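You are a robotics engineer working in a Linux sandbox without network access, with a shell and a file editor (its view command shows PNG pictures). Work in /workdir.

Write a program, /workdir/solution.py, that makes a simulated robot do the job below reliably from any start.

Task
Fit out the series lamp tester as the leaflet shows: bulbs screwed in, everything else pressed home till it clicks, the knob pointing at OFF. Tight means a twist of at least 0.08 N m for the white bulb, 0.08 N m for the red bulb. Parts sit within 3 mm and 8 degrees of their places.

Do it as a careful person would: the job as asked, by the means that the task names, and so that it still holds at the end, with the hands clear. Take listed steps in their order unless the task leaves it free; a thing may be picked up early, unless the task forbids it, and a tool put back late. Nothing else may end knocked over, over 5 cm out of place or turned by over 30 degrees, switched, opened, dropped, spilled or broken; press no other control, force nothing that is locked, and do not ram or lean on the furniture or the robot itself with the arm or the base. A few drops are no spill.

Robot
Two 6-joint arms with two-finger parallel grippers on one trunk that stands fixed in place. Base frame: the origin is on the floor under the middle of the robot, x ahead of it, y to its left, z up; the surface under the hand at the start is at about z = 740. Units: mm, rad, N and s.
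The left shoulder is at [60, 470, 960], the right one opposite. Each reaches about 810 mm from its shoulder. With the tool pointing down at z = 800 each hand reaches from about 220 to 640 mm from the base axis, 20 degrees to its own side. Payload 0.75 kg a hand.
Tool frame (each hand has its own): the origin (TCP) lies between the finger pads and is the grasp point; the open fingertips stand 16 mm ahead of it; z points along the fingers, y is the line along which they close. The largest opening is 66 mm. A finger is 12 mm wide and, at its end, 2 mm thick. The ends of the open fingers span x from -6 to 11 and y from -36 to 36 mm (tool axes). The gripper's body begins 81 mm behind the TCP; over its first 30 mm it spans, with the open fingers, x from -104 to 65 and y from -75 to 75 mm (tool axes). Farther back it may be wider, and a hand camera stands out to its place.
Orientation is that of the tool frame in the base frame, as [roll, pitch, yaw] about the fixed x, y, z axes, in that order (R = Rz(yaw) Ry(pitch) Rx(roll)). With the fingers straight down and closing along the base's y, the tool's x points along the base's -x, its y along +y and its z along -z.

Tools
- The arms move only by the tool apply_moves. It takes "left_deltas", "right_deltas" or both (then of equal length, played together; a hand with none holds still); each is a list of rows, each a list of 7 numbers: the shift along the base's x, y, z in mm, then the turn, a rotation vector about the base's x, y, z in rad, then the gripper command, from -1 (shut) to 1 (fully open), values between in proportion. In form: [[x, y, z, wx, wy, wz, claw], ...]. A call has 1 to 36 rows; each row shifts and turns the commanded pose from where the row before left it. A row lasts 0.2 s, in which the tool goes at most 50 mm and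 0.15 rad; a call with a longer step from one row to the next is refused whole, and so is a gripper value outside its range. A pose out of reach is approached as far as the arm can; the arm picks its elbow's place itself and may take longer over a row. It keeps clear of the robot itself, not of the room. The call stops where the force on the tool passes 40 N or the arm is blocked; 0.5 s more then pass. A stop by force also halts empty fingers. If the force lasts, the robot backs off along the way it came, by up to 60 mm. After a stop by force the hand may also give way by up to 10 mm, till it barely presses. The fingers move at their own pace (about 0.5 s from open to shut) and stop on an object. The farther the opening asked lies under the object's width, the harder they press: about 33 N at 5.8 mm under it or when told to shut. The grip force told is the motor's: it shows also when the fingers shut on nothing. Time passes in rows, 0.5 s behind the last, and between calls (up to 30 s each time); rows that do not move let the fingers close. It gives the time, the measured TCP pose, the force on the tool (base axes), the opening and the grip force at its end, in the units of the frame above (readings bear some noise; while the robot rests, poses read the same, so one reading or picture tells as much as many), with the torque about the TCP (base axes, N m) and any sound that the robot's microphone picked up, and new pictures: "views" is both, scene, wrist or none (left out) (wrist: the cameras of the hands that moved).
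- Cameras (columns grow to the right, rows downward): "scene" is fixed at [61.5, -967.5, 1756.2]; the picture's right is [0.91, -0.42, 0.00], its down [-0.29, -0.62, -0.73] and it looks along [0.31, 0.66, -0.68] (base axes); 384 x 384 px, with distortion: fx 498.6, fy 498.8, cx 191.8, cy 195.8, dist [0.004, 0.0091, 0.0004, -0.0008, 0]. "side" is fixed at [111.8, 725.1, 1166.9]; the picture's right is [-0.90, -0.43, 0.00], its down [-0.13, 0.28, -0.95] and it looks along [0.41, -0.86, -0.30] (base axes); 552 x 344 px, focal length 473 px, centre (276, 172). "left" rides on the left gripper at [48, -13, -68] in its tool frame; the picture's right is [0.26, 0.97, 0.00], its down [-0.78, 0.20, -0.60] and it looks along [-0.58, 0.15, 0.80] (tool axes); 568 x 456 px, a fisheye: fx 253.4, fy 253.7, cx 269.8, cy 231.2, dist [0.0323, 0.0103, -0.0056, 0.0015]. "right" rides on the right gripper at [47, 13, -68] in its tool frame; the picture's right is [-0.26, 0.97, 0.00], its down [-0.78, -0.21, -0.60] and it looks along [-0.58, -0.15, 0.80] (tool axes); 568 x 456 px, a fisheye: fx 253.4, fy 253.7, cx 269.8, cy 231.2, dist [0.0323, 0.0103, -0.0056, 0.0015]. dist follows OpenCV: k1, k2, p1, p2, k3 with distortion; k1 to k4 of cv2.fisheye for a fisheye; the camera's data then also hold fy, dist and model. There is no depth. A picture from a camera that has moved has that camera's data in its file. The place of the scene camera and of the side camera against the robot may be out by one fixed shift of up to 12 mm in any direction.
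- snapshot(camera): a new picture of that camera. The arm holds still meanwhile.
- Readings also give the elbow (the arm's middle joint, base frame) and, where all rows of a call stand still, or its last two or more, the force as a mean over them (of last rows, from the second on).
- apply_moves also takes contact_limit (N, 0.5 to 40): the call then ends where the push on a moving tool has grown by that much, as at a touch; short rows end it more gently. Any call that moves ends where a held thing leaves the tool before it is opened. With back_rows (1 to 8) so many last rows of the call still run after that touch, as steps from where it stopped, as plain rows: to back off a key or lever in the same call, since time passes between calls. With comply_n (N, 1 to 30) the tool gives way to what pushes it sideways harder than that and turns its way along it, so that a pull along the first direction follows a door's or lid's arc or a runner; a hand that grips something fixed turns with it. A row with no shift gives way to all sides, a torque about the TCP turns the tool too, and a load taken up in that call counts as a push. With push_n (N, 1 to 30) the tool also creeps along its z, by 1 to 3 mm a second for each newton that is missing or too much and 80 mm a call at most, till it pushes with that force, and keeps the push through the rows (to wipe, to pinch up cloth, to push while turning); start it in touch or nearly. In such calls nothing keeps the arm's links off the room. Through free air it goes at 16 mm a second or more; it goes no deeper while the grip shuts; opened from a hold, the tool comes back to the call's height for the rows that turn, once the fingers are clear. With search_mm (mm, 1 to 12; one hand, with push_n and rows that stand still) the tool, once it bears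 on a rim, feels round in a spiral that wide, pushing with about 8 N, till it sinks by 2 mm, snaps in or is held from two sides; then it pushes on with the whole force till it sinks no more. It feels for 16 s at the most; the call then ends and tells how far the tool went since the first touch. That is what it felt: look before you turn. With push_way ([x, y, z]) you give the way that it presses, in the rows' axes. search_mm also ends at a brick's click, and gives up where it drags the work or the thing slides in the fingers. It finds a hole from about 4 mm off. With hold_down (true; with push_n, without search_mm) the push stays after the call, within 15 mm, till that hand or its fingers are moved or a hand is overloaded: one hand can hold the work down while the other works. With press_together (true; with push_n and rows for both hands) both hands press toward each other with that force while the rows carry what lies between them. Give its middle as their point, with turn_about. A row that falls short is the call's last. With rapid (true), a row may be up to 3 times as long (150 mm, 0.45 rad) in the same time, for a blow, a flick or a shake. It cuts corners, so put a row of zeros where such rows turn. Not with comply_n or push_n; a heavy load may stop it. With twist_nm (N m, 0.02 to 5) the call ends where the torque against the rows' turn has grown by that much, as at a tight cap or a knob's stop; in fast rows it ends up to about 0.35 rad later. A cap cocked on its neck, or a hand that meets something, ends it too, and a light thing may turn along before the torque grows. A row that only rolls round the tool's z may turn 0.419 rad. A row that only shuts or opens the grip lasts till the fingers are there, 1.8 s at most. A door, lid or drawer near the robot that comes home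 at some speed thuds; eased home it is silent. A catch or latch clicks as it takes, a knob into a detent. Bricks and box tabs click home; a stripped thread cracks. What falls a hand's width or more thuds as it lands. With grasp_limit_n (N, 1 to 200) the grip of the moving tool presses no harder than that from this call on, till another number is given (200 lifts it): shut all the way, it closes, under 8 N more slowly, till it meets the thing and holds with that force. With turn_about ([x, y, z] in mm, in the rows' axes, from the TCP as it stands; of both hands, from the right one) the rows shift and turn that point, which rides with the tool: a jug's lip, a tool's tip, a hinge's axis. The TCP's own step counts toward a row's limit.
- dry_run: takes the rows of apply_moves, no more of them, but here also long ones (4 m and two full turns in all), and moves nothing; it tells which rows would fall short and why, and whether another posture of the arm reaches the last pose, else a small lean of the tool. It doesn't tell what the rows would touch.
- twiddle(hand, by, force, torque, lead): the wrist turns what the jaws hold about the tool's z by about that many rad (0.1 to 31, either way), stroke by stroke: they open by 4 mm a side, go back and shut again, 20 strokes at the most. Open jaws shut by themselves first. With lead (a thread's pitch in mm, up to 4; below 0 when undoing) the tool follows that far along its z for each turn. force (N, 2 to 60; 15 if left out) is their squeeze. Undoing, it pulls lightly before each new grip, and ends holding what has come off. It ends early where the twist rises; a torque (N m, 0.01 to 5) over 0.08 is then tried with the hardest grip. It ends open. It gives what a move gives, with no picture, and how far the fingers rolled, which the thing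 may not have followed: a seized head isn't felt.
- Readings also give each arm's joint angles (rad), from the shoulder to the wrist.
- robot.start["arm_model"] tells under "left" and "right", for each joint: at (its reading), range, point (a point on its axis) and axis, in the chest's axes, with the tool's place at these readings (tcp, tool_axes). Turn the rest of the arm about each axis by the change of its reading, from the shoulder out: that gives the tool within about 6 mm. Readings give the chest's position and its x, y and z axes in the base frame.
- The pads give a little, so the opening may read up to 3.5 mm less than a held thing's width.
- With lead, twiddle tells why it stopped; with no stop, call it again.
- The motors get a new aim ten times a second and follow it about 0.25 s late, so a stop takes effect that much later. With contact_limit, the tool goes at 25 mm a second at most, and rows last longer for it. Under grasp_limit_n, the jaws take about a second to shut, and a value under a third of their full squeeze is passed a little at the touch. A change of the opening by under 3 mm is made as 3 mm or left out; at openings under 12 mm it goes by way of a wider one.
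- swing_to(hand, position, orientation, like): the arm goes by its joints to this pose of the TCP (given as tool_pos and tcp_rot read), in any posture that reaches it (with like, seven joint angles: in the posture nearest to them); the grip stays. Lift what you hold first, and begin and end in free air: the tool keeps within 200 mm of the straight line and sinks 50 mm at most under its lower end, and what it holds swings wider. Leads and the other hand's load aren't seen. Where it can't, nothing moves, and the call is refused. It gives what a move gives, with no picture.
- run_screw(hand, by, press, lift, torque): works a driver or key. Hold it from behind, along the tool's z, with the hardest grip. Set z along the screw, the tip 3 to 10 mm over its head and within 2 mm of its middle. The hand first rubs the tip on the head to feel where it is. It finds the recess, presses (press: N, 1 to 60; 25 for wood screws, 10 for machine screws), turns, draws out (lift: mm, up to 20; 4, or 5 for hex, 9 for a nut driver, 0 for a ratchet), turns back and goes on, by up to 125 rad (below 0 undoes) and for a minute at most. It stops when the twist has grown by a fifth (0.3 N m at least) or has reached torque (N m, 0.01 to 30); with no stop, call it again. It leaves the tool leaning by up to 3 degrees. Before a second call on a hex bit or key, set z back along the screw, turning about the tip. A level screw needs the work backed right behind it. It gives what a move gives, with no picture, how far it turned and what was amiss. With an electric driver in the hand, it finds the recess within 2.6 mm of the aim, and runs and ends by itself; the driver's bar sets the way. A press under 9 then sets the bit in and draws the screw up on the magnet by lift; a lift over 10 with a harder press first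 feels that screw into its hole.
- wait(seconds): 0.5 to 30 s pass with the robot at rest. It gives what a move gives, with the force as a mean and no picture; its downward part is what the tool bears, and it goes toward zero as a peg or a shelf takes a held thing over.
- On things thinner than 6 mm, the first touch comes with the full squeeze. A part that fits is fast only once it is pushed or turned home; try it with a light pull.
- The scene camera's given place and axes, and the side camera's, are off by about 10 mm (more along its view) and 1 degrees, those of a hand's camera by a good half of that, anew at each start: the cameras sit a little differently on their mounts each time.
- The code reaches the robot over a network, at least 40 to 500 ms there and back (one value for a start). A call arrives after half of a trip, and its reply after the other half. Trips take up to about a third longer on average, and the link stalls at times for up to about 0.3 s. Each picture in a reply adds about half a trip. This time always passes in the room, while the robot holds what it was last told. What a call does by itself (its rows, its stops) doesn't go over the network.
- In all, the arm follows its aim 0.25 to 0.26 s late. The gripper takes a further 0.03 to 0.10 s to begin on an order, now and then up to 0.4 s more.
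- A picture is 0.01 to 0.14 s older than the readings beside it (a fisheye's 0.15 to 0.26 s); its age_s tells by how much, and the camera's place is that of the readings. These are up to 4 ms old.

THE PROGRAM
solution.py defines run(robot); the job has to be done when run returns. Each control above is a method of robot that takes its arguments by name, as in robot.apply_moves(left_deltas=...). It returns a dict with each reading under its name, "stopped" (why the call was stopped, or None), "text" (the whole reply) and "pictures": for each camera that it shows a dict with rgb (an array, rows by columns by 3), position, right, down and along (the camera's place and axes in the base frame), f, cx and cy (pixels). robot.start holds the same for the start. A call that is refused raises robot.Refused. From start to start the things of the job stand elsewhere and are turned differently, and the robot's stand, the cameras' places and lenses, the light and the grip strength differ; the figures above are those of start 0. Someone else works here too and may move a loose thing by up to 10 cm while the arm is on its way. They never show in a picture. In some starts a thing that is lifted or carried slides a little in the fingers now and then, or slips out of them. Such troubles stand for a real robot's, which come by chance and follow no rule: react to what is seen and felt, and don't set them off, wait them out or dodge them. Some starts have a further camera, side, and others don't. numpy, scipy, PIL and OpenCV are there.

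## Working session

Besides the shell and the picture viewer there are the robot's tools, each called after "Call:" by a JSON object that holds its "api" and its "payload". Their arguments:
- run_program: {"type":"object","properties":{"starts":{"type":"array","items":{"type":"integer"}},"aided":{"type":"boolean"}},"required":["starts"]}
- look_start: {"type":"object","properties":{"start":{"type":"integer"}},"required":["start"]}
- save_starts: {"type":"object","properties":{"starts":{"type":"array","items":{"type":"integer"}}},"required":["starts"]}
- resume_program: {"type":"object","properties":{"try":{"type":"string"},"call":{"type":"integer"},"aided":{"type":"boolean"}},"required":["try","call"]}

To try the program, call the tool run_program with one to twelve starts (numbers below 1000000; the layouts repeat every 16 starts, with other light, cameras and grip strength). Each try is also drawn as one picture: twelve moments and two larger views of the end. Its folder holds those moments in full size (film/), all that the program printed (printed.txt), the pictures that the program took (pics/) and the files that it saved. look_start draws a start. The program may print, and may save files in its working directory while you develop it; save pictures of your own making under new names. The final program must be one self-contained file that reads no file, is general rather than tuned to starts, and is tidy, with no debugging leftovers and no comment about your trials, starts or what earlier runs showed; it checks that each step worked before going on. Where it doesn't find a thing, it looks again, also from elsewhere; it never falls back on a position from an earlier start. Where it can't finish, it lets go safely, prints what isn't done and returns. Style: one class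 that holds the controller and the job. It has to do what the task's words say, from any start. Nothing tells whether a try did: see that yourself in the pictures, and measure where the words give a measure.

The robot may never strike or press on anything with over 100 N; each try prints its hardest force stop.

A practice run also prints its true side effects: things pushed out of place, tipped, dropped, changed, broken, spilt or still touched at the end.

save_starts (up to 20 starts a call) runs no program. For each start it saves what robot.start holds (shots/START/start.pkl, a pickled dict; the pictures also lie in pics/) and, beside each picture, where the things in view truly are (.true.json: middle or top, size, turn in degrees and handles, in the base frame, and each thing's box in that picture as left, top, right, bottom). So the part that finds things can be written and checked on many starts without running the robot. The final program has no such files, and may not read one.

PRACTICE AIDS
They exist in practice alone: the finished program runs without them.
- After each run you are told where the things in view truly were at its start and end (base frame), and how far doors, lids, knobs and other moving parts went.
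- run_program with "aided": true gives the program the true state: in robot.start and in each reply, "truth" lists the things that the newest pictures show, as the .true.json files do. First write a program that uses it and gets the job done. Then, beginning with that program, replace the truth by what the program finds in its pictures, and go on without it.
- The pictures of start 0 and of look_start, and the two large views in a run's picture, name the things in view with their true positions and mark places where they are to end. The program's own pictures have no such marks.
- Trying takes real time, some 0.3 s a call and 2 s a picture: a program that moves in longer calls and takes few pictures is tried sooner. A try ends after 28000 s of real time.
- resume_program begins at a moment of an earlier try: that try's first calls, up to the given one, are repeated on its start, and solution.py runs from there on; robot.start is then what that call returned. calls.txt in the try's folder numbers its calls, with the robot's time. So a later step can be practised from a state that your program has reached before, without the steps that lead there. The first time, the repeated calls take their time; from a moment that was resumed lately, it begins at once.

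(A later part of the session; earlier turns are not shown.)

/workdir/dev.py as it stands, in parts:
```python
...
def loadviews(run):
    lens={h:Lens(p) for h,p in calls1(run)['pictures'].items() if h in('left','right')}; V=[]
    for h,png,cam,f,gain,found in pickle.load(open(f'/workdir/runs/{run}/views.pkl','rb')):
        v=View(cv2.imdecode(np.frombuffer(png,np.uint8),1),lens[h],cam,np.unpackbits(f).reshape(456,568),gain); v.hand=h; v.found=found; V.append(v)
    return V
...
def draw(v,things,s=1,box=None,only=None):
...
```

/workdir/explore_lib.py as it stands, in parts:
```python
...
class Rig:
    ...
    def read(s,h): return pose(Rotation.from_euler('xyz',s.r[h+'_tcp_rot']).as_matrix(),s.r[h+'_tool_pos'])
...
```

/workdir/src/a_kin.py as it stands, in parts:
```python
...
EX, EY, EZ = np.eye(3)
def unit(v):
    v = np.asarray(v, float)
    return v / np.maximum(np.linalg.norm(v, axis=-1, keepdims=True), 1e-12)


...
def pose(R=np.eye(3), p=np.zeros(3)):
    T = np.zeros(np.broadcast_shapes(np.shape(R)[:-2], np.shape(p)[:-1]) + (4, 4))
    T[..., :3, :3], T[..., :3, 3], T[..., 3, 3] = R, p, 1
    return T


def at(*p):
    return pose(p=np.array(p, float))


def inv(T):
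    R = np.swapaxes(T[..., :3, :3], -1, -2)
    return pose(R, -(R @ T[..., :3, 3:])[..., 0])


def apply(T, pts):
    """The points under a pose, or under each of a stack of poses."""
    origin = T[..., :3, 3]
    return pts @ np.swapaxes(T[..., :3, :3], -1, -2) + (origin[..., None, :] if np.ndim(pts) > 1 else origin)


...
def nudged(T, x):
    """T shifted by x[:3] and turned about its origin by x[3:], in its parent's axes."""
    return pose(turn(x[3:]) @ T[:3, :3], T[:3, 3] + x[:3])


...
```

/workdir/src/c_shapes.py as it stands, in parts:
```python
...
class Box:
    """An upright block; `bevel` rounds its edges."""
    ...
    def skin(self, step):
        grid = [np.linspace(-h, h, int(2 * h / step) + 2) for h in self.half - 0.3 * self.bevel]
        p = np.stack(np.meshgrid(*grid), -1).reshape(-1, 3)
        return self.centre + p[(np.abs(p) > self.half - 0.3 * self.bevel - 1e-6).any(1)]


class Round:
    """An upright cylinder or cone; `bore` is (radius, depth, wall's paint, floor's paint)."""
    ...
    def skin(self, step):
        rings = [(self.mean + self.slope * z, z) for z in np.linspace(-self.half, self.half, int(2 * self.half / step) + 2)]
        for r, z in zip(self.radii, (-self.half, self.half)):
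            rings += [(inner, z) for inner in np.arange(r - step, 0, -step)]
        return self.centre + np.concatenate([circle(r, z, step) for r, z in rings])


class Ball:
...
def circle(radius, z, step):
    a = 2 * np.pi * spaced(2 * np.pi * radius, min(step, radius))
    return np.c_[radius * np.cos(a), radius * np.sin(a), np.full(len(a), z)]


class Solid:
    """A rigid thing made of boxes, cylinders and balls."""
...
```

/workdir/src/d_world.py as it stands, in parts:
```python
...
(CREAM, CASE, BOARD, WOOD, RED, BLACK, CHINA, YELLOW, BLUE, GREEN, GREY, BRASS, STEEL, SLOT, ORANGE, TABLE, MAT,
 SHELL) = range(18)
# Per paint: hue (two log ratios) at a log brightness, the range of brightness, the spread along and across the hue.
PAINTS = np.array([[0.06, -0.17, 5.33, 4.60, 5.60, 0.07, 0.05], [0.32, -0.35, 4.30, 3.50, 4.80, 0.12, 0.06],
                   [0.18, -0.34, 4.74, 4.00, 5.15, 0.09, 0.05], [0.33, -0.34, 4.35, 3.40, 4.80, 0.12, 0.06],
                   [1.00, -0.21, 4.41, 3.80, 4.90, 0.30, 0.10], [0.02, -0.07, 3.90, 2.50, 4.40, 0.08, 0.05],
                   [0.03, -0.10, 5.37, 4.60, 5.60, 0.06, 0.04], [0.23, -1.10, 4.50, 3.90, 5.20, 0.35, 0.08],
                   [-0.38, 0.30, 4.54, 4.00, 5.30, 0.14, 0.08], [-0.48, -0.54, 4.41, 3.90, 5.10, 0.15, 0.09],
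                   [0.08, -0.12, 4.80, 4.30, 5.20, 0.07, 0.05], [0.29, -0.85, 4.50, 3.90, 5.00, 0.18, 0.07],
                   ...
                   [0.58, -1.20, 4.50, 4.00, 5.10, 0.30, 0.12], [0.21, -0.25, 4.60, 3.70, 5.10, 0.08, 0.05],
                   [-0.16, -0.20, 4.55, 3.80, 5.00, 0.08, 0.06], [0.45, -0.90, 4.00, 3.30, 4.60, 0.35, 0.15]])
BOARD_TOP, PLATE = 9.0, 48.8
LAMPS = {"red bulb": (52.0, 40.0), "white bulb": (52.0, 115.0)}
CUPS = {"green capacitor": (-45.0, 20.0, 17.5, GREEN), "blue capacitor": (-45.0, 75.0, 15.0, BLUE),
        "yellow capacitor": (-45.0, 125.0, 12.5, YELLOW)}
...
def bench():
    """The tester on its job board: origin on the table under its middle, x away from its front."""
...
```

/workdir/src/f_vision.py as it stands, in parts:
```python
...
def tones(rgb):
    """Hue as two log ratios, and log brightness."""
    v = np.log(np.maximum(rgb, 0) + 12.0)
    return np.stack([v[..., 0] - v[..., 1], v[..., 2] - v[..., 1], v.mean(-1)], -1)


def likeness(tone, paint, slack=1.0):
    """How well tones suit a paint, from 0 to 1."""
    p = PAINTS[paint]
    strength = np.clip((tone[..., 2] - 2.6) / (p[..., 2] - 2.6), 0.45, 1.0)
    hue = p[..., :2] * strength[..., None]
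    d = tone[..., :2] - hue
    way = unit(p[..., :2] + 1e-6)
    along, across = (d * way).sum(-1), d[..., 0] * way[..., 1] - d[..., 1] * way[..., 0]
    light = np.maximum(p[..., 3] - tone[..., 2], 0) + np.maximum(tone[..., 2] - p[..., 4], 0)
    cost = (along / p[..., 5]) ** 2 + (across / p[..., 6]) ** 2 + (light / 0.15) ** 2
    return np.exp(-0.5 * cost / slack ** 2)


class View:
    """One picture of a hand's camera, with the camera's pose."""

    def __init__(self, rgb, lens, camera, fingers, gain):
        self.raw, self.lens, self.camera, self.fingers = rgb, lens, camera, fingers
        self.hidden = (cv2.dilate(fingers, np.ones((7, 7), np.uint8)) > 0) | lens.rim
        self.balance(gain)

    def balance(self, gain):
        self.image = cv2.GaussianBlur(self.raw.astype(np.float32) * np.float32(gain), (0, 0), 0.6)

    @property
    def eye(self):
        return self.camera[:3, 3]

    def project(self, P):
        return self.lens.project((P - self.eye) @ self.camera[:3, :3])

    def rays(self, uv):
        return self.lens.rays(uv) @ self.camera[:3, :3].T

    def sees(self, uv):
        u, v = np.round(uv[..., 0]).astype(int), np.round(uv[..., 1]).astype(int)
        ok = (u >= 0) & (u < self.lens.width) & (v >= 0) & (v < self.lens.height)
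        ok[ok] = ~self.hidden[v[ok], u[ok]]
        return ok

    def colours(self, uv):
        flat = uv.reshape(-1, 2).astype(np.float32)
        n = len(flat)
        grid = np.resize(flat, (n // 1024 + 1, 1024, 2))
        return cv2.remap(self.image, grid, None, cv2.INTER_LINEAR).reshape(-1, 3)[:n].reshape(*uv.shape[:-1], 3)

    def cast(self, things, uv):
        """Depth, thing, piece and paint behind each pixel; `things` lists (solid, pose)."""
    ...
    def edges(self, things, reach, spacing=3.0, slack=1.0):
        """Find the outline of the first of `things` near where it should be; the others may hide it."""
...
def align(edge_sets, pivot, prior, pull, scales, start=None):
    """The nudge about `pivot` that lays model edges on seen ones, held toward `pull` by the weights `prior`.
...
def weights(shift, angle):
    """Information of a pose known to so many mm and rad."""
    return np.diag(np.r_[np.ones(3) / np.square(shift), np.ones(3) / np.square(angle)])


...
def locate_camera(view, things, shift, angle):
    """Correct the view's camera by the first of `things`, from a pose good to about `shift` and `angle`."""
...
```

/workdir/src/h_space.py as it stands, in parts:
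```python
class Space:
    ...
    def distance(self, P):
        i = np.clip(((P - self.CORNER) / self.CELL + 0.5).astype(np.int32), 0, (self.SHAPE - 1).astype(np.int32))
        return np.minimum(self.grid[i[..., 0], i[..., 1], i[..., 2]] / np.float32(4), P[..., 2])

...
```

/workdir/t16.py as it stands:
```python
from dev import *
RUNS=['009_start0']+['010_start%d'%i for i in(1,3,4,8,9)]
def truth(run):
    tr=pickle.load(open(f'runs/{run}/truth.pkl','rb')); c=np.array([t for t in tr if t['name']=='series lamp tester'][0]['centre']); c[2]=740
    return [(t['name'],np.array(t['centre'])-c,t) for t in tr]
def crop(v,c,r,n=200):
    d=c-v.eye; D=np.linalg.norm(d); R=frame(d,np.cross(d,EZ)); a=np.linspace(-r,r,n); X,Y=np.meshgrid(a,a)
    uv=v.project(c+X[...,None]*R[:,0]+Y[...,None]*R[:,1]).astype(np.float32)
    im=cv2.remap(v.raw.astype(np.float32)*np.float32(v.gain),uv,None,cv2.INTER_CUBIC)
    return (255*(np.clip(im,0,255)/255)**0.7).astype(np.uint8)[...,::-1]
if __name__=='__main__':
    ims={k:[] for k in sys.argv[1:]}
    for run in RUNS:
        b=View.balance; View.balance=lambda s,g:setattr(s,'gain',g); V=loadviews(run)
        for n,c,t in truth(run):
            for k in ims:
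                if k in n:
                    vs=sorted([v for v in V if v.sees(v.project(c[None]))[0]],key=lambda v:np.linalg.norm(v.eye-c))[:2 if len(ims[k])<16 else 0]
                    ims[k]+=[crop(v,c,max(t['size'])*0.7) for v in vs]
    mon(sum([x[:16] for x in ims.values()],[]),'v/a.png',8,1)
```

View /workdir/v/a.png

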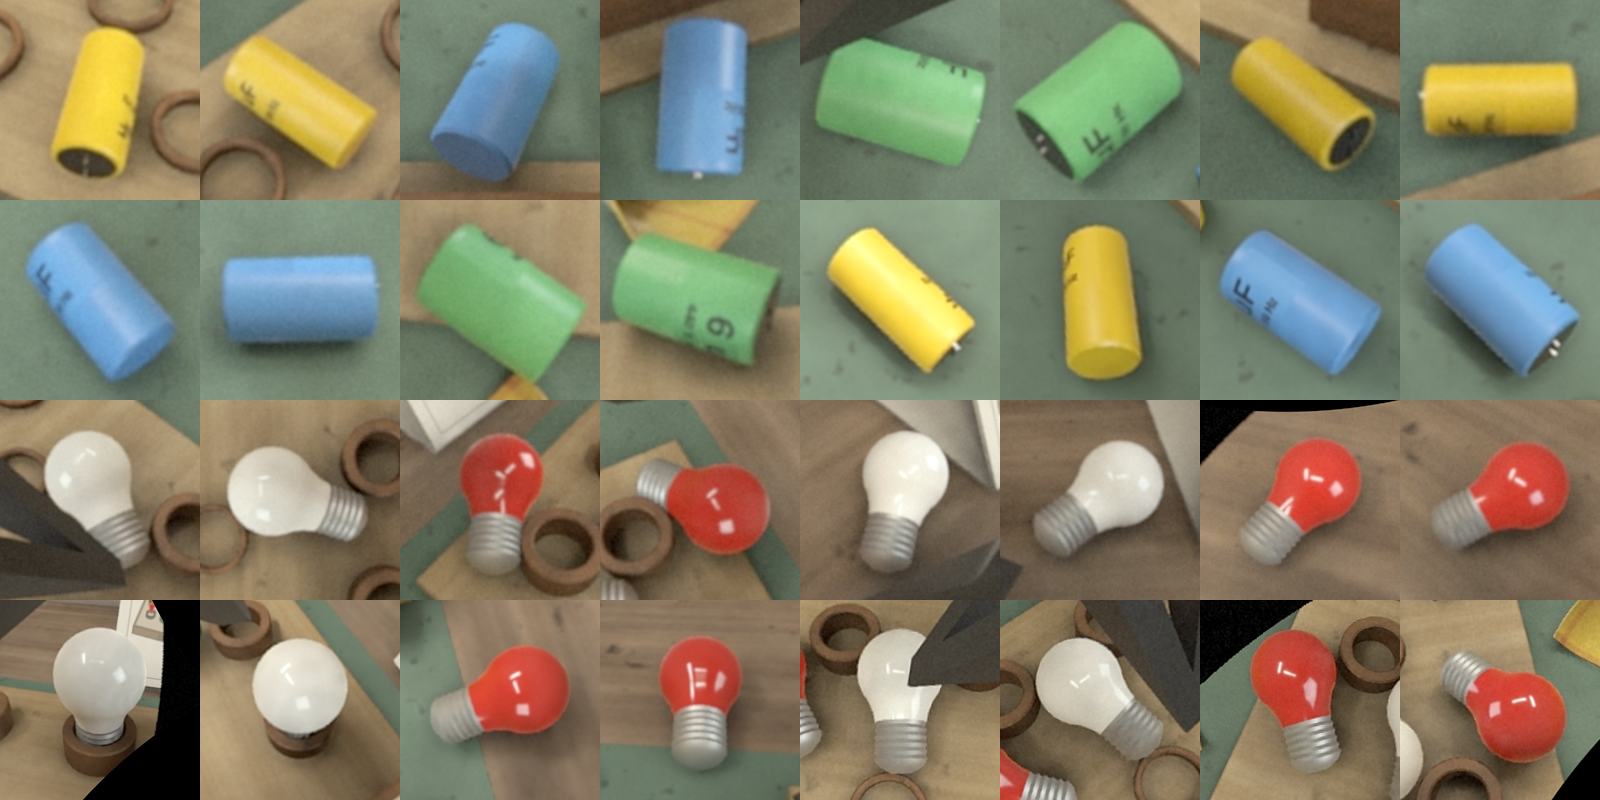

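```bash
cd /workdir && cat > t17.py <<'EOF'
from t16 import *
B=bench(); np.set_printoptions(precision=0)
for run in RUNS:
    V=loadviews(run)
    for h in('left','right'):
        o={k:[] for k in(CREAM,BOARD,CHINA,CASE,BLACK)}
        for v in V:
            if v.hand!=h: continue
            uv=v.lens.pixels[::4,::4].reshape(-1,2); uv=uv[v.sees(uv)]; p=v.cast([(B,np.eye(4))],uv)[3]; c=v.raw[uv[:,1].astype(int),uv[:,0].astype(int)]
            for k in o:
                if (p==k).sum()>60: o[k].append(np.median(c[p==k],0))
        print(run[4:],h[0],*[np.median(o[k],0) for k in o],'cream g',np.percentile(np.array(o[CREAM])[:,1],[0,25,75,100]),'board g',np.percentile(np.array(o[BOARD])[:,1],[0,25,75,100]))
EOF
python3 t17.py
```

```text
start0 l [200. 176. 142.] [130.  98.  62.] [198. 176. 151.] [80. 52. 32.] [39. 36. 27.] cream g [146. 168. 187. 197.] board g [ 73.  92. 103. 114.]
start0 r [217. 205. 171.] [134. 110.  75.] [220. 212. 188.] [88. 60. 38.] [42. 40. 33.] cream g [187. 202. 213. 238.] board g [ 80. 105. 119. 141.]
start1 l [186. 169. 137.] [120.  98.  64.] [173. 162. 141.] [67. 44. 26.] [35. 31. 26.] cream g [141. 157. 175. 190.] board g [ 80.  92. 100. 109.]
start1 r [209. 192. 157.] [124. 100.  68.] [205. 194. 173.] [74. 52. 36.] [34. 32. 26.] cream g [176. 186. 196. 238.] board g [ 83.  96. 106. 123.]
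start3 l [209. 184. 150.] [137. 108.  72.] [196. 176. 153.] [92. 63. 40.] [38. 37. 27.] cream g [156. 173. 191. 223.] board g [ 93. 104. 114. 127.]
start3 r [236. 212. 170.] [142. 112.  73.] [234. 214. 182.] [88. 59. 38.] [40. 37. 28.] cream g [194. 206. 219. 241.] board g [ 95. 104. 116. 132.]
start4 l [214. 200. 166.] [130. 104.  72.] [206. 195. 172.] [76. 50. 30.] [37. 35. 28.] cream g [147. 191. 214. 229.] board g [ 92. 100. 113. 128.]
start4 r [232. 208. 168.] [144. 111.  74.] [221. 201. 174.] [83. 53. 34.] [41. 38. 29.] cream g [189. 200. 212. 234.] board g [ 92. 104. 120. 138.]
start8 l [205. 186. 154.] [135. 106.  70.] [201. 185. 162.] [70. 48. 30.] [39. 38. 29.] cream g [143. 173. 195. 212.] board g [ 76.  98. 112. 120.]
start8 r [218. 200. 168.] [134. 106.  74.] [225. 213. 192.] [82. 54. 36.] [40. 38. 29.] cream g [174. 191. 206. 239.] board g [ 86. 101. 112. 128.]
start9 l [218. 200. 164.] [150. 119.  80.] [210. 196. 172.] [84. 57. 34.] [47. 43. 33.] cream g [159. 190. 217. 237.] board g [103. 111. 130. 138.]
start9 r [250. 228. 186.] [164. 126.  84.] [238. 217. 188.] [98. 63. 40.] [48. 43. 32.] cream g [207. 218. 242. 254.] board g [105. 117. 134. 156.]
```

```bash
cd /workdir && python3 - <<'EOF'
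s=open('src/d_world.py').read()
s=s.replace(" SHELL) = range(18)"," SHELL, BAKELITE, RUBY, LEMON, SKY, LIME, OPAL) = range(24)")
s=s.replace("[0.45, -0.90, 4.00, 3.30, 4.60, 0.35, 0.15]])","""[0.45, -0.90, 4.00, 3.30, 4.60, 0.35, 0.15],
                   [0.02, -0.05, 3.90, 2.80, 4.70, 0.08, 0.05], [1.60, -0.10, 4.20, 3.70, 4.90, 0.45, 0.12],
                   [0.20, -1.50, 4.60, 4.00, 5.30, 0.40, 0.10], [-0.55, 0.35, 4.70, 4.10, 5.30, 0.20, 0.08],
                   [-0.60, -0.60, 4.50, 4.00, 5.20, 0.20, 0.08], [0.03, -0.10, 5.20, 4.50, 5.60, 0.06, 0.04]])""")
s+='''

class Kind:
    """A sort of part. Its own frame has z up as it is fitted, and the origin in the middle of its main piece."""

    def __init__(self, pieces, spins):
        self.solid, self.spins, self.paint = Solid(pieces), spins, pieces[0].paint
        self.skin = self.solid.skin(4.0)
        self.skin = self.skin[self.solid.distance(self.skin) > -0.5]
        self.foot, self.top, self.size = self.skin[:, 2].min(), self.skin[:, 2].max(), np.linalg.norm(self.skin, axis=1).max()


def kinds():
    made = {"lens": Kind([Round(0, 0, -6.5, 6.5, 9, ORANGE), Round(0, 0, 6.5, 10.5, 9, ORANGE, 6)], 0),
            "knob": Kind([Round(0, 0, -9.2, 9.2, 15.4, BAKELITE), Box(9, 0, 9.2, 9.6, 12, 2.8, OPAL)], 1),
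            "link": Kind([Box(0, 0, -12, 12, 13, 33, BAKELITE, 2.5)] + [Round(0, y, -26, -12, 2, STEEL) for y in (-9.5, 9.5)], 2),
            "fuse": Kind([Box(0, 0, -11, 11, 56, 22, OPAL, 2.5)] + [Box(x, 0, -23, -11, 10, 2, BRASS) for x in (-18, 18)], 2)}
    for name, paint in zip(CUPS, (LIME, SKY, LEMON)):
        r = CUPS[name][2]
        made[name] = Kind([Round(0, 0, -24.5, 24.5, r, paint), Round(0, 0, 24.5, 24.7, r - 2, BAKELITE)], 0)
    for name, paint in zip(LAMPS, (RUBY, OPAL)):
        made[name] = Kind([Ball(0, 22.5, paint), Round(0, 0, -28, -12, 13, paint, 19), Round(0, 0, -47, -28, 13, STEEL),
                           Round(0, 0, -51.5, -47, 7, STEEL, 12)], 0)
    return made
'''
open('src/d_world.py','w').write(s)

s=open('src/f_vision.py').read()
s=s.replace('''        self.image = cv2.GaussianBlur(self.raw.astype(np.float32) * np.float32(gain), (0, 0), 0.6)
''','''        self.image = cv2.GaussianBlur(self.raw.astype(np.float32) * np.float32(gain), (0, 0), 0.6)
        self.maps = {}
''')
s=s.replace('''    def colours(self, uv):
        flat = uv.reshape(-1, 2).astype(np.float32)
        n = len(flat)
        grid = np.resize(flat, (n // 1024 + 1, 1024, 2))
        return cv2.remap(self.image, grid, None, cv2.INTER_LINEAR).reshape(-1, 3)[:n].reshape(*uv.shape[:-1], 3)
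''','''    def colours(self, uv):
        return sample(self.image, uv)
''')
s=s.replace('''class View:''','''def sample(image, uv):
    flat = uv.reshape(-1, 2).astype(np.float32)
    n, depth = len(flat), image.shape[2:]
    grid = np.resize(flat, (n // 1024 + 1, 1024, 2))
    return cv2.remap(image, grid, None, cv2.INTER_LINEAR).reshape(-1, *depth)[:n].reshape(uv.shape[:-1] + depth)


class View:''')
s+='''

def white_balance(view, things, casts):
    """Balance the view by the plate and the board in it; `casts` gathers the camera's colour cast over its pictures."""
    uv = view.lens.pixels[::8, ::8].reshape(-1, 2)
    uv = uv[view.sees(uv)]
    paint, colours, exposures = view.cast(things, uv)[3], sample(view.raw, uv), []
    for which, wanted in ((CREAM, [215, 202, 167]), (BOARD, [132, 108, 73])):
        if (paint == which).sum() > 80:
            seen = np.median(colours[paint == which], 0)
            gain = np.log(wanted / np.maximum(seen, 1))
            exposures.append(gain[1])
            if seen.max() < 235:
                casts.append(gain - gain[1])
    gain = np.exp(np.median(casts or [np.zeros(3)], 0) + np.clip(np.mean(exposures or [0]), -0.3, 0.3))
    view.balance(gain)
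    return gain
'''
open('src/f_vision.py','w').write(s)
EOF
cat > t18.py <<'EOF'
# bootstrap: fit parts near their true centres, gather paint statistics
from t16 import *
B=bench(); K=kinds()
def kindof(n):
    for k in K:
        if all(w in n for w in k.split()): return k
def prep(run):
    V=loadviews(run); casts={'left':[],'right':[]}
    for rep in range(2):
        for v in V: white_balance(v,[(B,np.eye(4))],casts[v.hand])
    return V
def surface(kind,n=70):
    P=[];Q=[];N=[]
    for k,pc in enumerate(kind.solid.pieces):
        p=pc.skin(2.0); p=p[kind.solid.distance(p)>-0.15]; m=n if k==0 else 12
        p=p[np.random.RandomState(0).permutation(len(p))[:m]]
        g=unit(np.stack([pc.distance(p+e*.3)-pc.distance(p-e*.3) for e in np.eye(3)],1))
        P.append(p-0.7*g); N.append(g); Q+=[pc.paint]*len(p)
    return np.concatenate(P),np.concatenate(N),np.array(Q)
def ev(v,p):
    if p not in v.maps: v.maps[p]=np.float32(np.where(v.hidden,0.5,likeness(tones(v.image),p,1.3)))
    return v.maps[p]
def search(kind,V,c):
    P,N,Q=surface(kind); rs=np.random.RandomState(1)
    T=pose(Rotation.random(1200,rs).as_matrix(),c); T[:,:3,3]-=T[:,:3,2]*(kind.foot+kind.top)/2
    for s in(1,.7,.5,.35,.2,.1):
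        W=apply(T,P); sc=0
        for v in V:
            uv=v.project(W); face=np.clip(np.einsum('nj,kj->nk',np.einsum('nij,ni->nj',T[:,:3,:3],unit(v.eye-T[:,:3,3])),N)*3+1,0,1)
            for p in set(Q): sc=sc+(sample(ev(v,p),uv[:,Q==p])*(face[:,Q==p] if p!=kind.paint else 1)).sum(1)*(1 if p==kind.paint else .6)
        best=T[np.argsort(-sc)[:30]]; T=np.repeat(best,15,0); n=len(T)
        T=pose(Rotation.from_rotvec(rs.randn(n,3)*.2*s).as_matrix()@T[:,:3,:3],T[:,:3,3]+rs.randn(n,3)*2*s); T=np.r_[best,T]
    return best[0]
def refine(kind,V,T,reaches=(8,5,3,3)):
    T0=T
    for reach in reaches:
        E=[v.edges([(kind.solid,T),(B,np.eye(4))],reach,2.0) for v in V]
        x,H,f=align(E,T[:3,3],weights(5,.2),np.zeros(6),np.geomspace(reach/2.5,max(reach/8,.6),6)); T=nudged(T,x)
    return T,f
if __name__=='__main__':
    out=[];ims=[]
    for run in RUNS:
        V=prep(run)
        for n,c,t in truth(run):
            k=kindof(n)
            if not k or 'coil' in n: continue
            vs=sorted([v for v in V if v.sees(v.project(c+np.r_[np.eye(3),-np.eye(3)]*12)).all()],key=lambda v:np.linalg.norm(v.eye-c))[:4]
            T=search(K[k],vs,c); T,f=refine(K[k],vs,T); out.append((run,k,T,f,t,[V.index(v) for v in vs]))
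            mid=apply(T,np.array([0,0,(K[k].foot+K[k].top)/2])); tilt=np.degrees(np.arccos(T[2,2]))
            if abs(tilt-t['tilt'])>6 or np.linalg.norm(mid-c)>3.2 or f<.25: print(run[4:],k,mid-c,'tilt %.0f/%d'%(tilt,t['tilt']),'f %.2f'%f)
            if run in RUNS[:4]: ims.append(draw(vs[0],[(K[k].solid,T)],2,(mid,50))); 
            for v in vs: v.maps={}
    pickle.dump(out,open('v/parts.pkl','wb')); mon(ims,'v/a.png',8,1)
EOF
time python3 t18.py
```

```text
start0 red bulb [ 1.04 -0.43 -2.77] tilt 84/78 f 0.12
start0 yellow capacitor [ 0.39 -0.21 -0.99] tilt 90/90 f 0.17
start0 blue capacitor [-4.34  1.62  0.48] tilt 119/101 f 0.33
start0 link [4.42 3.95 2.53] tilt 92/0 f 0.11
start0 link [-8.77 -8.46  0.63] tilt 101/113 f 0.24
start0 link [-4.39  1.91 -3.89] tilt 75/90 f 0.07
start0 knob [-3.19 -2.11 -1.69] tilt 82/0 f 0.10
start0 lens [-0.07  1.06  1.7 ] tilt 122/0 f 0.29
start1 red bulb [ 5.08  0.36 -4.52] tilt 90/78 f 0.15
start1 green capacitor [ 3.26 -0.2  -4.16] tilt 164/89 f 0.05
start1 link [-10.19  -8.47  -1.05] tilt 91/90 f 0.13
start1 link [ 1.58  8.68 -2.47] tilt 60/90 f 0.12
start1 link [-1.83 -4.77 -0.31] tilt 68/90 f 0.15
start1 knob [-1.4  -1.12  2.09] tilt 116/0 f 0.16
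start3 white bulb [6.82 1.59 1.84] tilt 28/0 f 0.33
start3 green capacitor [-0.27  0.19  0.16] tilt 90/90 f 0.14
start3 link [ 4.49  0.61 -2.84] tilt 71/90 f 0.15
start3 link [-1.5  -0.83 -1.95] tilt 90/90 f 0.15
start3 link [-1.7  -1.45  4.95] tilt 119/90 f 0.15
start3 knob [ 0.36 -4.8   3.27] tilt 70/21 f 0.13
start4 white bulb [ 8.29  0.08 11.91] tilt 160/78 f 0.09
start4 red bulb [ 1.33  0.42 -1.41] tilt 82/78 f 0.14
start4 fuse [-4.28 -1.65 -3.97] tilt 85/64 f 0.13
start4 green capacitor [-3.86  1.68 -7.31] tilt 61/102 f 0.14
start4 link [ 0.76  1.84 -1.46] tilt 68/0 f 0.08
start4 link [-5.77  5.69  7.18] tilt 75/90 f 0.14
start4 link [5.95 0.73 1.04] tilt 85/90 f 0.22
start4 knob [-2.08  1.41 -0.11] tilt 98/0 f 0.08
start4 lens [-0.4  -0.25 -2.47] tilt 179/0 f 0.49
start8 red bulb [ 1.23 -0.03 -0.11] tilt 91/90 f 0.24
start8 link [-7.01 -3.78 -3.77] tilt 79/90 f 0.12
start8 link [-1.31  0.55 -7.85] tilt 83/90 f 0.16
start8 link [ 0.37 -0.64 -0.88] tilt 140/119 f 0.14
start8 knob [-2.72 -2.41  0.15] tilt 111/25 f 0.12
start9 red bulb [-6.61 -7.22  3.81] tilt 45/0 f 0.04
start9 fuse [-0.26 -0.14  1.91] tilt 131/90 f 0.17
start9 link [ 2.54 -2.22 -4.38] tilt 54/90 f 0.17
start9 link [6.71 0.84 2.42] tilt 81/90 f 0.10
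start9 link [-0.62 -1.92 -2.68] tilt 50/86 f 0.32
start9 knob [-2.61  2.31  4.53] tilt 61/0 f 0.11
real	0m21.610s
user	0m21.131s
sys	0m0.743s
```

View /workdir/v/a.png

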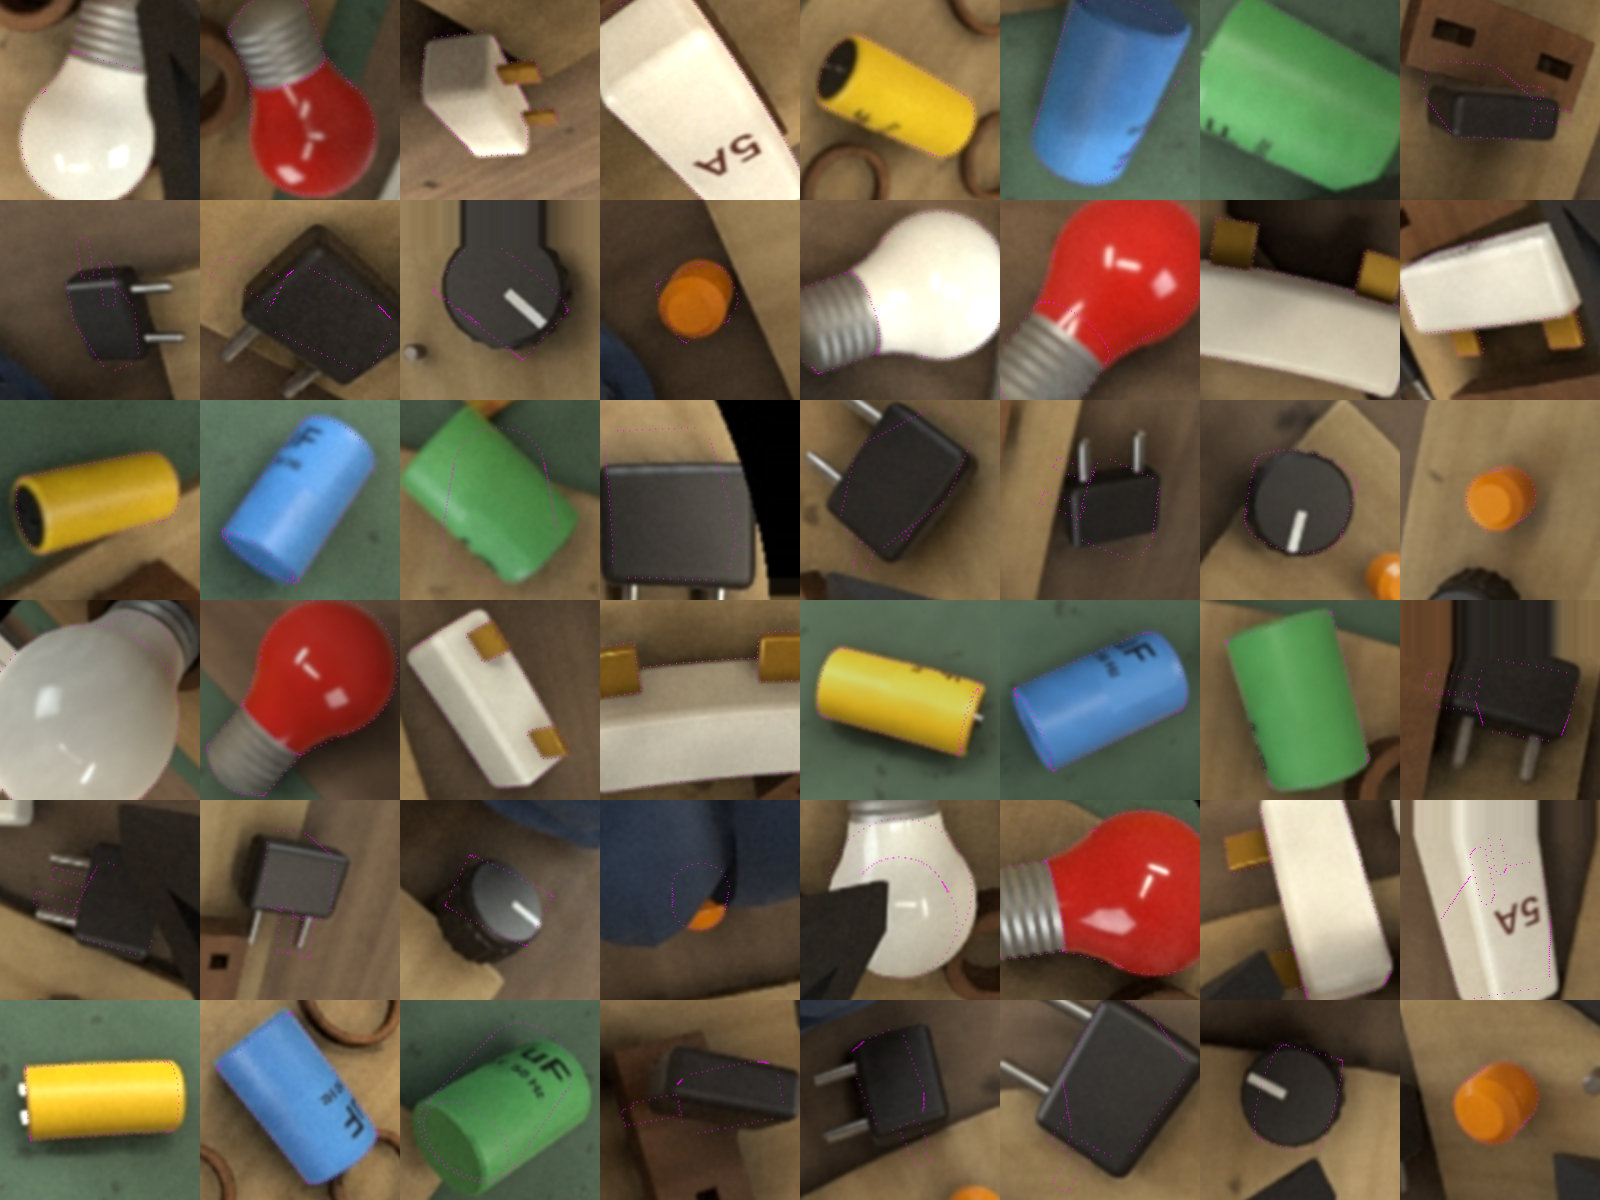

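```bash
cd /workdir && cat > t19.py <<'EOF'
from t18 import *
NAMES='CREAM CASE BOARD WOOD RED BLACK CHINA YELLOW BLUE GREEN GREY BRASS STEEL SLOT ORANGE TABLE MAT SHELL BAKELITE RUBY LEMON SKY LIME OPAL'.split()
parts=pickle.load(open('v/parts.pkl','rb')); S={i:[] for i in range(len(NAMES))}; rs=np.random.RandomState(0); second=len(sys.argv)>1
def take(p,c,n=150):
    if len(c): S[p].append(tones(c[rs.permutation(len(c))[:n]]))
for run in RUNS:
    V=prep(run); mine=[p for p in parts if p[0]==run]
    def good(p):
        k,T,t=p[1],p[2],p[4]; c=[c for n,c,tt in truth(run) if tt['centre']==t['centre']][0]
        return np.linalg.norm(apply(T,np.array([0,0,(K[k].foot+K[k].top)/2]))-c)<3.5 and abs(np.degrees(np.arccos(T[2,2]))-t['tilt'])<6,c
    things=[(B,np.eye(4))]; G=[good(p) for p in mine]
    for p,(ok,c) in zip(mine,G): things.append((K[p[1]].solid,p[2]) if ok else (Solid([Ball(0,K[p[1]].size,-2)]),at(*c)))
    for iv,v in enumerate(V):
        uv=v.lens.pixels[::3,::3]; sh=uv.shape[:2]; uv=uv.reshape(-1,2); d,th,pc,pa=v.cast(things,uv); seen=v.sees(uv); c=v.colours(uv)
        for o in([1.5,0],[-1.5,0],[0,1.5],[0,-1.5]):
            i=np.flatnonzero(seen&(pa>=0)); seen[i]&=v.cast(things,uv[i]+o)[3]==pa[i]
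        r=v.rays(uv); g=v.eye+r*(-v.eye[2]/np.minimum(r[:,2],-1e-3))[:,None]
        free=seen&(pa==-1)&(g[:,0]>-260)&(g[:,0]<150)&(abs(g[:,1])<400)&(B.distance(g)>3)&~((g[:,1]>300)&(g[:,0]>-80)); t=tones(c)
        take(TABLE,c[free&(t[:,0]>.06)&(t[:,1]>-.6)&(t[:,2]<5.1)]); take(MAT,c[free&(t[:,0]<-.05)&(t[:,1]<-.05)])
        for p in set(pa[seen&(pa>=0)&(d<400)]):
            m=seen&(pa==p)&(d<400)
            if p in(STEEL,BRASS):
                take(p,c[m&(th>0)],40)
            else: take(p,c[m])
        for p,(ok,cc) in zip(mine,G):
            if not ok and iv in p[5]:
                u=v.project(cc+rs.randn(60,3)*1.8+(EZ*3 if p[1] in('link','knob') else 0)); take(K[p[1]].paint,v.colours(u[v.sees(u)]))
S={k:np.concatenate(x) for k,x in S.items() if x}; pickle.dump(S,open('v/paints.pkl','wb'))
im=np.zeros((700,1600,3),np.uint8); cols=np.random.RandomState(3).randint(60,255,(30,3))
for k,t in S.items():
    t=t[rs.permutation(len(t))[:700]]; col=tuple(map(int,cols[k]))
    for o,xy in((0,np.c_[330+t[:,0]*230,150-t[:,1]*270]),(800,np.c_[300+(t[:,0]-t[:,1])*170,700-(t[:,2]-2.6)*220])):
        for u in xy.astype(int): cv2.circle(im,(u[0]+o,u[1]),1,col,-1)
for k,t in S.items():
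    m=np.median(t,0)
    for o,u in((0,(330+m[0]*230,150-m[1]*270)),(800,(300+(m[0]-m[1])*170,700-(m[2]-2.6)*220))): cv2.putText(im,NAMES[k],(int(u[0])+o,int(u[1])),0,.4,(255,255,255),1)
    print(NAMES[k],len(t),m,np.percentile(t,[5,95],axis=0).T.ravel())
cv2.imwrite('v/a.png',im)
EOF
time python3 t19.py
```

```text
CREAM 35007 [ 0.05 -0.18  5.31] [ 0.    0.08 -0.21 -0.14  5.03  5.46]
CASE 36449 [ 0.32 -0.36  4.2 ] [ 0.23  0.39 -0.48 -0.26  3.72  4.63]
BOARD 41400 [ 0.18 -0.35  4.75] [ 0.15  0.21 -0.39 -0.3   4.35  4.97]
WOOD 34955 [ 0.32 -0.36  4.3 ] [ 0.26  0.4  -0.49 -0.29  3.47  4.57]
RED 10468 [ 0.91 -0.21  4.38] [ 0.61  1.06 -0.28 -0.11  4.04  4.72]
BLACK 17169 [ 0.04 -0.18  3.8 ] [-0.19  0.2  -0.53  0.12  3.33  4.23]
CHINA 25648 [ 0.03 -0.11  5.34] [-0.01  0.07 -0.17 -0.08  5.    5.52]
YELLOW 4152 [ 0.21 -1.    4.45] [ 0.18  0.24 -1.26 -0.67  3.85  4.87]
BLUE 4966 [-0.35  0.28  4.44] [-0.43 -0.23  0.21  0.32  4.01  4.77]
GREEN 5413 [-0.44 -0.48  4.41] [-0.51 -0.32 -0.55 -0.41  4.01  4.69]
GREY 3048 [ 0.08 -0.18  4.72] [ 0.05  0.1  -0.21 -0.11  4.49  4.97]
BRASS 2287 [ 0.29 -0.86  4.4 ] [ 0.01  0.33 -0.97 -0.44  4.11  5.29]
STEEL 2298 [ 0.03 -0.09  4.89] [-0.01  0.15 -0.21 -0.04  4.3   5.3 ]
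SLOT 2951 [ 0.37 -0.34  3.23] [ 0.14  0.59 -0.54 -0.07  2.66  3.75]
ORANGE 3034 [ 0.55 -1.22  4.45] [ 0.28  0.63 -1.73 -0.39  3.96  4.93]
TABLE 37271 [ 0.18 -0.23  4.69] [ 0.11  0.21 -0.27 -0.14  4.12  4.97]
MAT 27609 [-0.17 -0.2   4.59] [-0.19 -0.12 -0.23 -0.18  4.27  4.75]
SHELL 5390 [ 0.45 -0.98  3.95] [ 0.2   0.56 -1.56 -0.27  3.55  4.45]
BAKELITE 7841 [ 0.05 -0.08  4.03] [-0.45  0.16 -0.63 -0.02  3.5   4.6 ]
RUBY 5280 [ 1.27 -0.23  4.29] [ 0.59  1.46 -0.39 -0.07  3.95  4.94]
LEMON 9414 [ 0.2  -1.19  4.87] [ 0.11  0.25 -1.48 -0.69  4.15  5.15]
SKY 8023 [-0.4   0.3   4.86] [-0.5  -0.27  0.22  0.36  4.32  5.12]
LIME 7885 [-0.48 -0.53  4.76] [-0.56 -0.34 -0.6  -0.4   4.09  5.05]
OPAL 22383 [ 0.03 -0.11  5.31] [-0.02  0.1  -0.18 -0.06  4.83  5.52]
real	0m35.703s
user	1m6.226s
sys	0m0.419s
```

View /workdir/v/a.png

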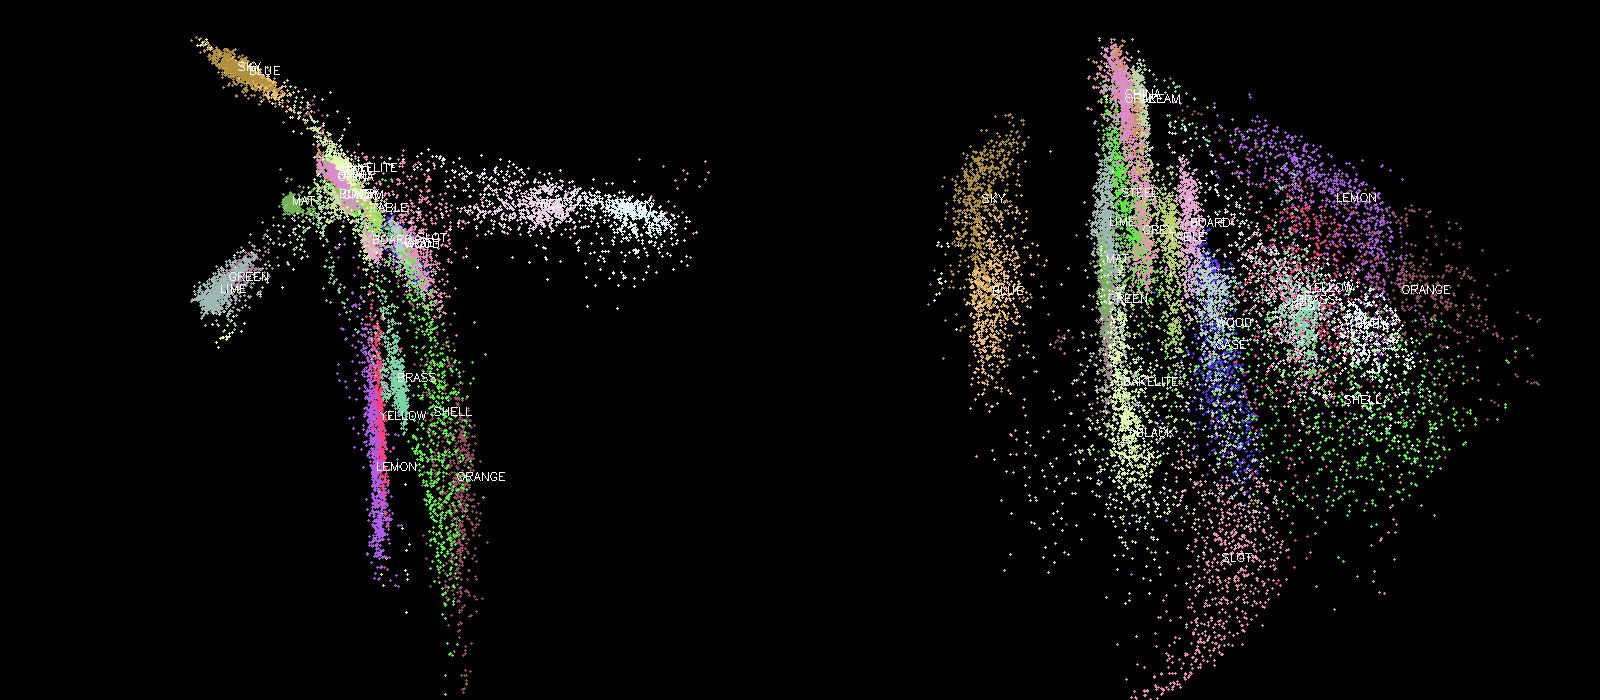

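```bash
cd /workdir && cat > fitpaints.py <<'EOF'
import pickle,numpy as np,re,sys
S=pickle.load(open('v/paints.pkl','rb'))
if max(S)>20:
    OLD='CREAM CASE BOARD WOOD RED BLACK CHINA YELLOW BLUE GREEN GREY BRASS STEEL SLOT ORANGE TABLE MAT SHELL BAKELITE RUBY LEMON SKY LIME OPAL'.split()
    M=dict(CASE='WOOD',OPAL='CHINA',LEMON='YELLOW',SKY='BLUE',LIME='GREEN',RUBY='RED'); D={}
    for k,t in S.items(): D.setdefault(M.get(OLD[k],OLD[k]),[]).append(t[np.random.permutation(len(t))[:5000]])
    S={k:np.concatenate(v) for k,v in D.items()}
N='CREAM CHINA STEEL GREY BLACK BAKELITE SLOT WOOD BOARD TABLE MAT RED ORANGE SHELL BRASS YELLOW GREEN BLUE'.split()
if 0 in S: S={N[k]:t for k,t in S.items()}
rows=[]
for n in N:
    t=S[n]; h=t[:,:2]; m=np.median(h,0); C=np.diag((np.median(abs(h-m),0)*1.5)**2)
    for i in range(8):
        d=h-m; c=np.einsum('ni,ij,nj->n',d,np.linalg.inv(C),d); w=(c<12)*7/(5+c); m=w@h/w.sum(); d=h-m; C=(d*w[:,None]).T@d/w.sum()*1.1
    e,V=np.linalg.eigh(C); sd=np.hypot(np.sqrt(e[::-1])*1.25,0.015); l=np.percentile(t[c<8,2],[1.5,99])
    rows.append('[%.2f, %.2f, %.2f, %.3f, %.3f, %.2f, %.2f]'%(*m,np.arctan(V[1,1]/V[0,1]),*sd,*l))
txt='('+', '.join(N[:16])+',\n '+', '.join(N[16:])+') = range(%d)\n'%len(N)
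txt+='# Per paint: hue (two log ratios), the way in which it varies most, its spread along and across that, its log brightness.\nPAINTS = np.array([\n'+',\n'.join('    '+', '.join(rows[i:i+2]) for i in range(0,len(rows),2))+'])\n'
s=open('src/d_world.py').read(); i=s.index('(CREAM,'); j=s.index('BOARD_TOP, PLATE'); s=s[:i]+txt+s[j:]
for a,b in dict(CASE='WOOD',OPAL='CHINA',LEMON='YELLOW',SKY='BLUE',LIME='GREEN',RUBY='RED').items(): s=re.sub(r'\b%s\b'%a,b,s)
open('src/d_world.py','w').write(s); print(txt)
EOF
python3 fitpaints.py; python3 - <<'EOF'
s=open('src/f_vision.py').read()
i=s.index('def likeness('); j=s.index('def sample(')
s=s[:i]+'''def mismatch(tone, paint):
    """The squared distance of tones from a paint, in units of its spread."""
    p = PAINTS.astype(np.float32)[paint]
    a, b, light = tone[..., 0] - p[..., 0], tone[..., 1] - p[..., 1], tone[..., 2]
    c, s = np.cos(p[..., 2]), np.sin(p[..., 2])
    hue = (((a * c + b * s) / p[..., 3]) ** 2 + ((b * c - a * s) / p[..., 4]) ** 2) / np.maximum(5.0 - light, 1) ** 2
    return hue + (np.maximum(p[..., 5] - light, 0) / 0.12) ** 2 + (np.maximum(light - p[..., 6], 0) / 0.1) ** 2


def likeness(tone, paint, slack=1.0):
    """How well tones suit a paint, from 0 to 1."""
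    return 1 / (1 + (mismatch(tone, paint) / (12 * slack ** 2)) ** 2)


def density(tone, paint):
    p = PAINTS.astype(np.float32)[paint]
    return 0.16 / (1 + mismatch(tone, paint) / 6) ** 4 / (p[..., 3] * p[..., 4] * (p[..., 6] - p[..., 5] + 0.3))


'''+s[j:]
open('src/f_vision.py','w').write(s)
EOF
sed -i 's/CASE,/WOOD,/' t17.py; cat > t20.py <<'EOF'
from t18 import *
for run in RUNS[::2]+RUNS[-1:]:
    V=prep(run); f=[locate_camera(v,[(B,np.eye(4))],2,.005)[1] for v in V]; print(run,np.percentile(f,[0,10,50,90]),np.percentile([v.found for v in V],[0,10,50,90]))
V=prep(RUNS[2]); ims=[]
pal=np.array([[170,210,220],[255,255,255],[200,180,150],[128,128,128],[60,0,60],[255,0,255],[0,0,0],[20,50,110],[60,140,170],[80,100,120],[70,100,50],[0,0,255],[0,140,255],[0,70,140],[0,190,190],[0,255,255],[0,255,0],[255,100,0],[255,255,0]],np.uint8)
for v in (V[9],V[13],V[-19],V[-12],V[-6],V[-2]):
    t=tones(v.image); D=np.array([density(t,p)*(p not in(GREY,BLACK,SLOT,SHELL)) for p in range(18)]+[t[...,0]*0+.05]); ims.append(pal[D.argmax(0)])
mon(ims,'v/a.png',3,0.9,True)
EOF
python3 t20.py
```

```text
(CREAM, CHINA, STEEL, GREY, BLACK, BAKELITE, SLOT, WOOD, BOARD, TABLE, MAT, RED, ORANGE, SHELL, BRASS, YELLOW,
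 GREEN, BLUE) = range(18)
# Per paint: hue (two log ratios), the way in which it varies most, its spread along and across that, its log brightness.
PAINTS = np.array([
    [0.05, -0.18, -0.82, 0.025, 0.018, 4.97, 5.50], [0.03, -0.11, -0.92, 0.039, 0.018, 4.92, 5.56],
    [0.03, -0.09, -0.92, 0.050, 0.019, 4.44, 5.44], [0.08, -0.18, -1.35, 0.038, 0.021, 4.41, 5.02],
    [0.05, -0.14, -1.18, 0.189, 0.067, 3.26, 4.49], [0.05, -0.08, -0.74, 0.040, 0.024, 3.54, 5.22],
    [0.37, -0.36, -1.17, 0.164, 0.087, 2.63, 3.79], [0.32, -0.36, -1.06, 0.072, 0.025, 3.52, 4.67],
    [0.18, -0.35, -1.10, 0.036, 0.022, 4.19, 5.04], [0.18, -0.23, -1.00, 0.040, 0.019, 3.98, 4.97],
    [-0.17, -0.20, -0.16, 0.022, 0.021, 4.20, 4.80], [1.05, -0.22, -0.11, 0.298, 0.065, 3.91, 4.94],
    [0.55, -1.26, -1.48, 0.319, 0.065, 3.81, 4.92], [0.45, -1.00, -1.44, 0.456, 0.075, 3.47, 4.48],
    [0.30, -0.86, -1.37, 0.112, 0.028, 3.86, 4.84], [0.21, -1.09, -1.53, 0.269, 0.030, 3.76, 5.18],
    [-0.46, -0.50, 0.71, 0.086, 0.032, 3.94, 5.08], [-0.37, 0.29, -0.43, 0.085, 0.024, 3.96, 5.17]])

009_start0 [0.3  0.44 0.53 0.61] [0.16 0.3  0.36 0.46]
010_start3 [0.   0.49 0.58 0.67] [0.   0.29 0.41 0.51]
010_start8 [0.39 0.48 0.57 0.62] [0.25 0.31 0.4  0.48]
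010_start9 [0.35 0.4  0.52 0.6 ] [0.14 0.16 0.27 0.44]
```

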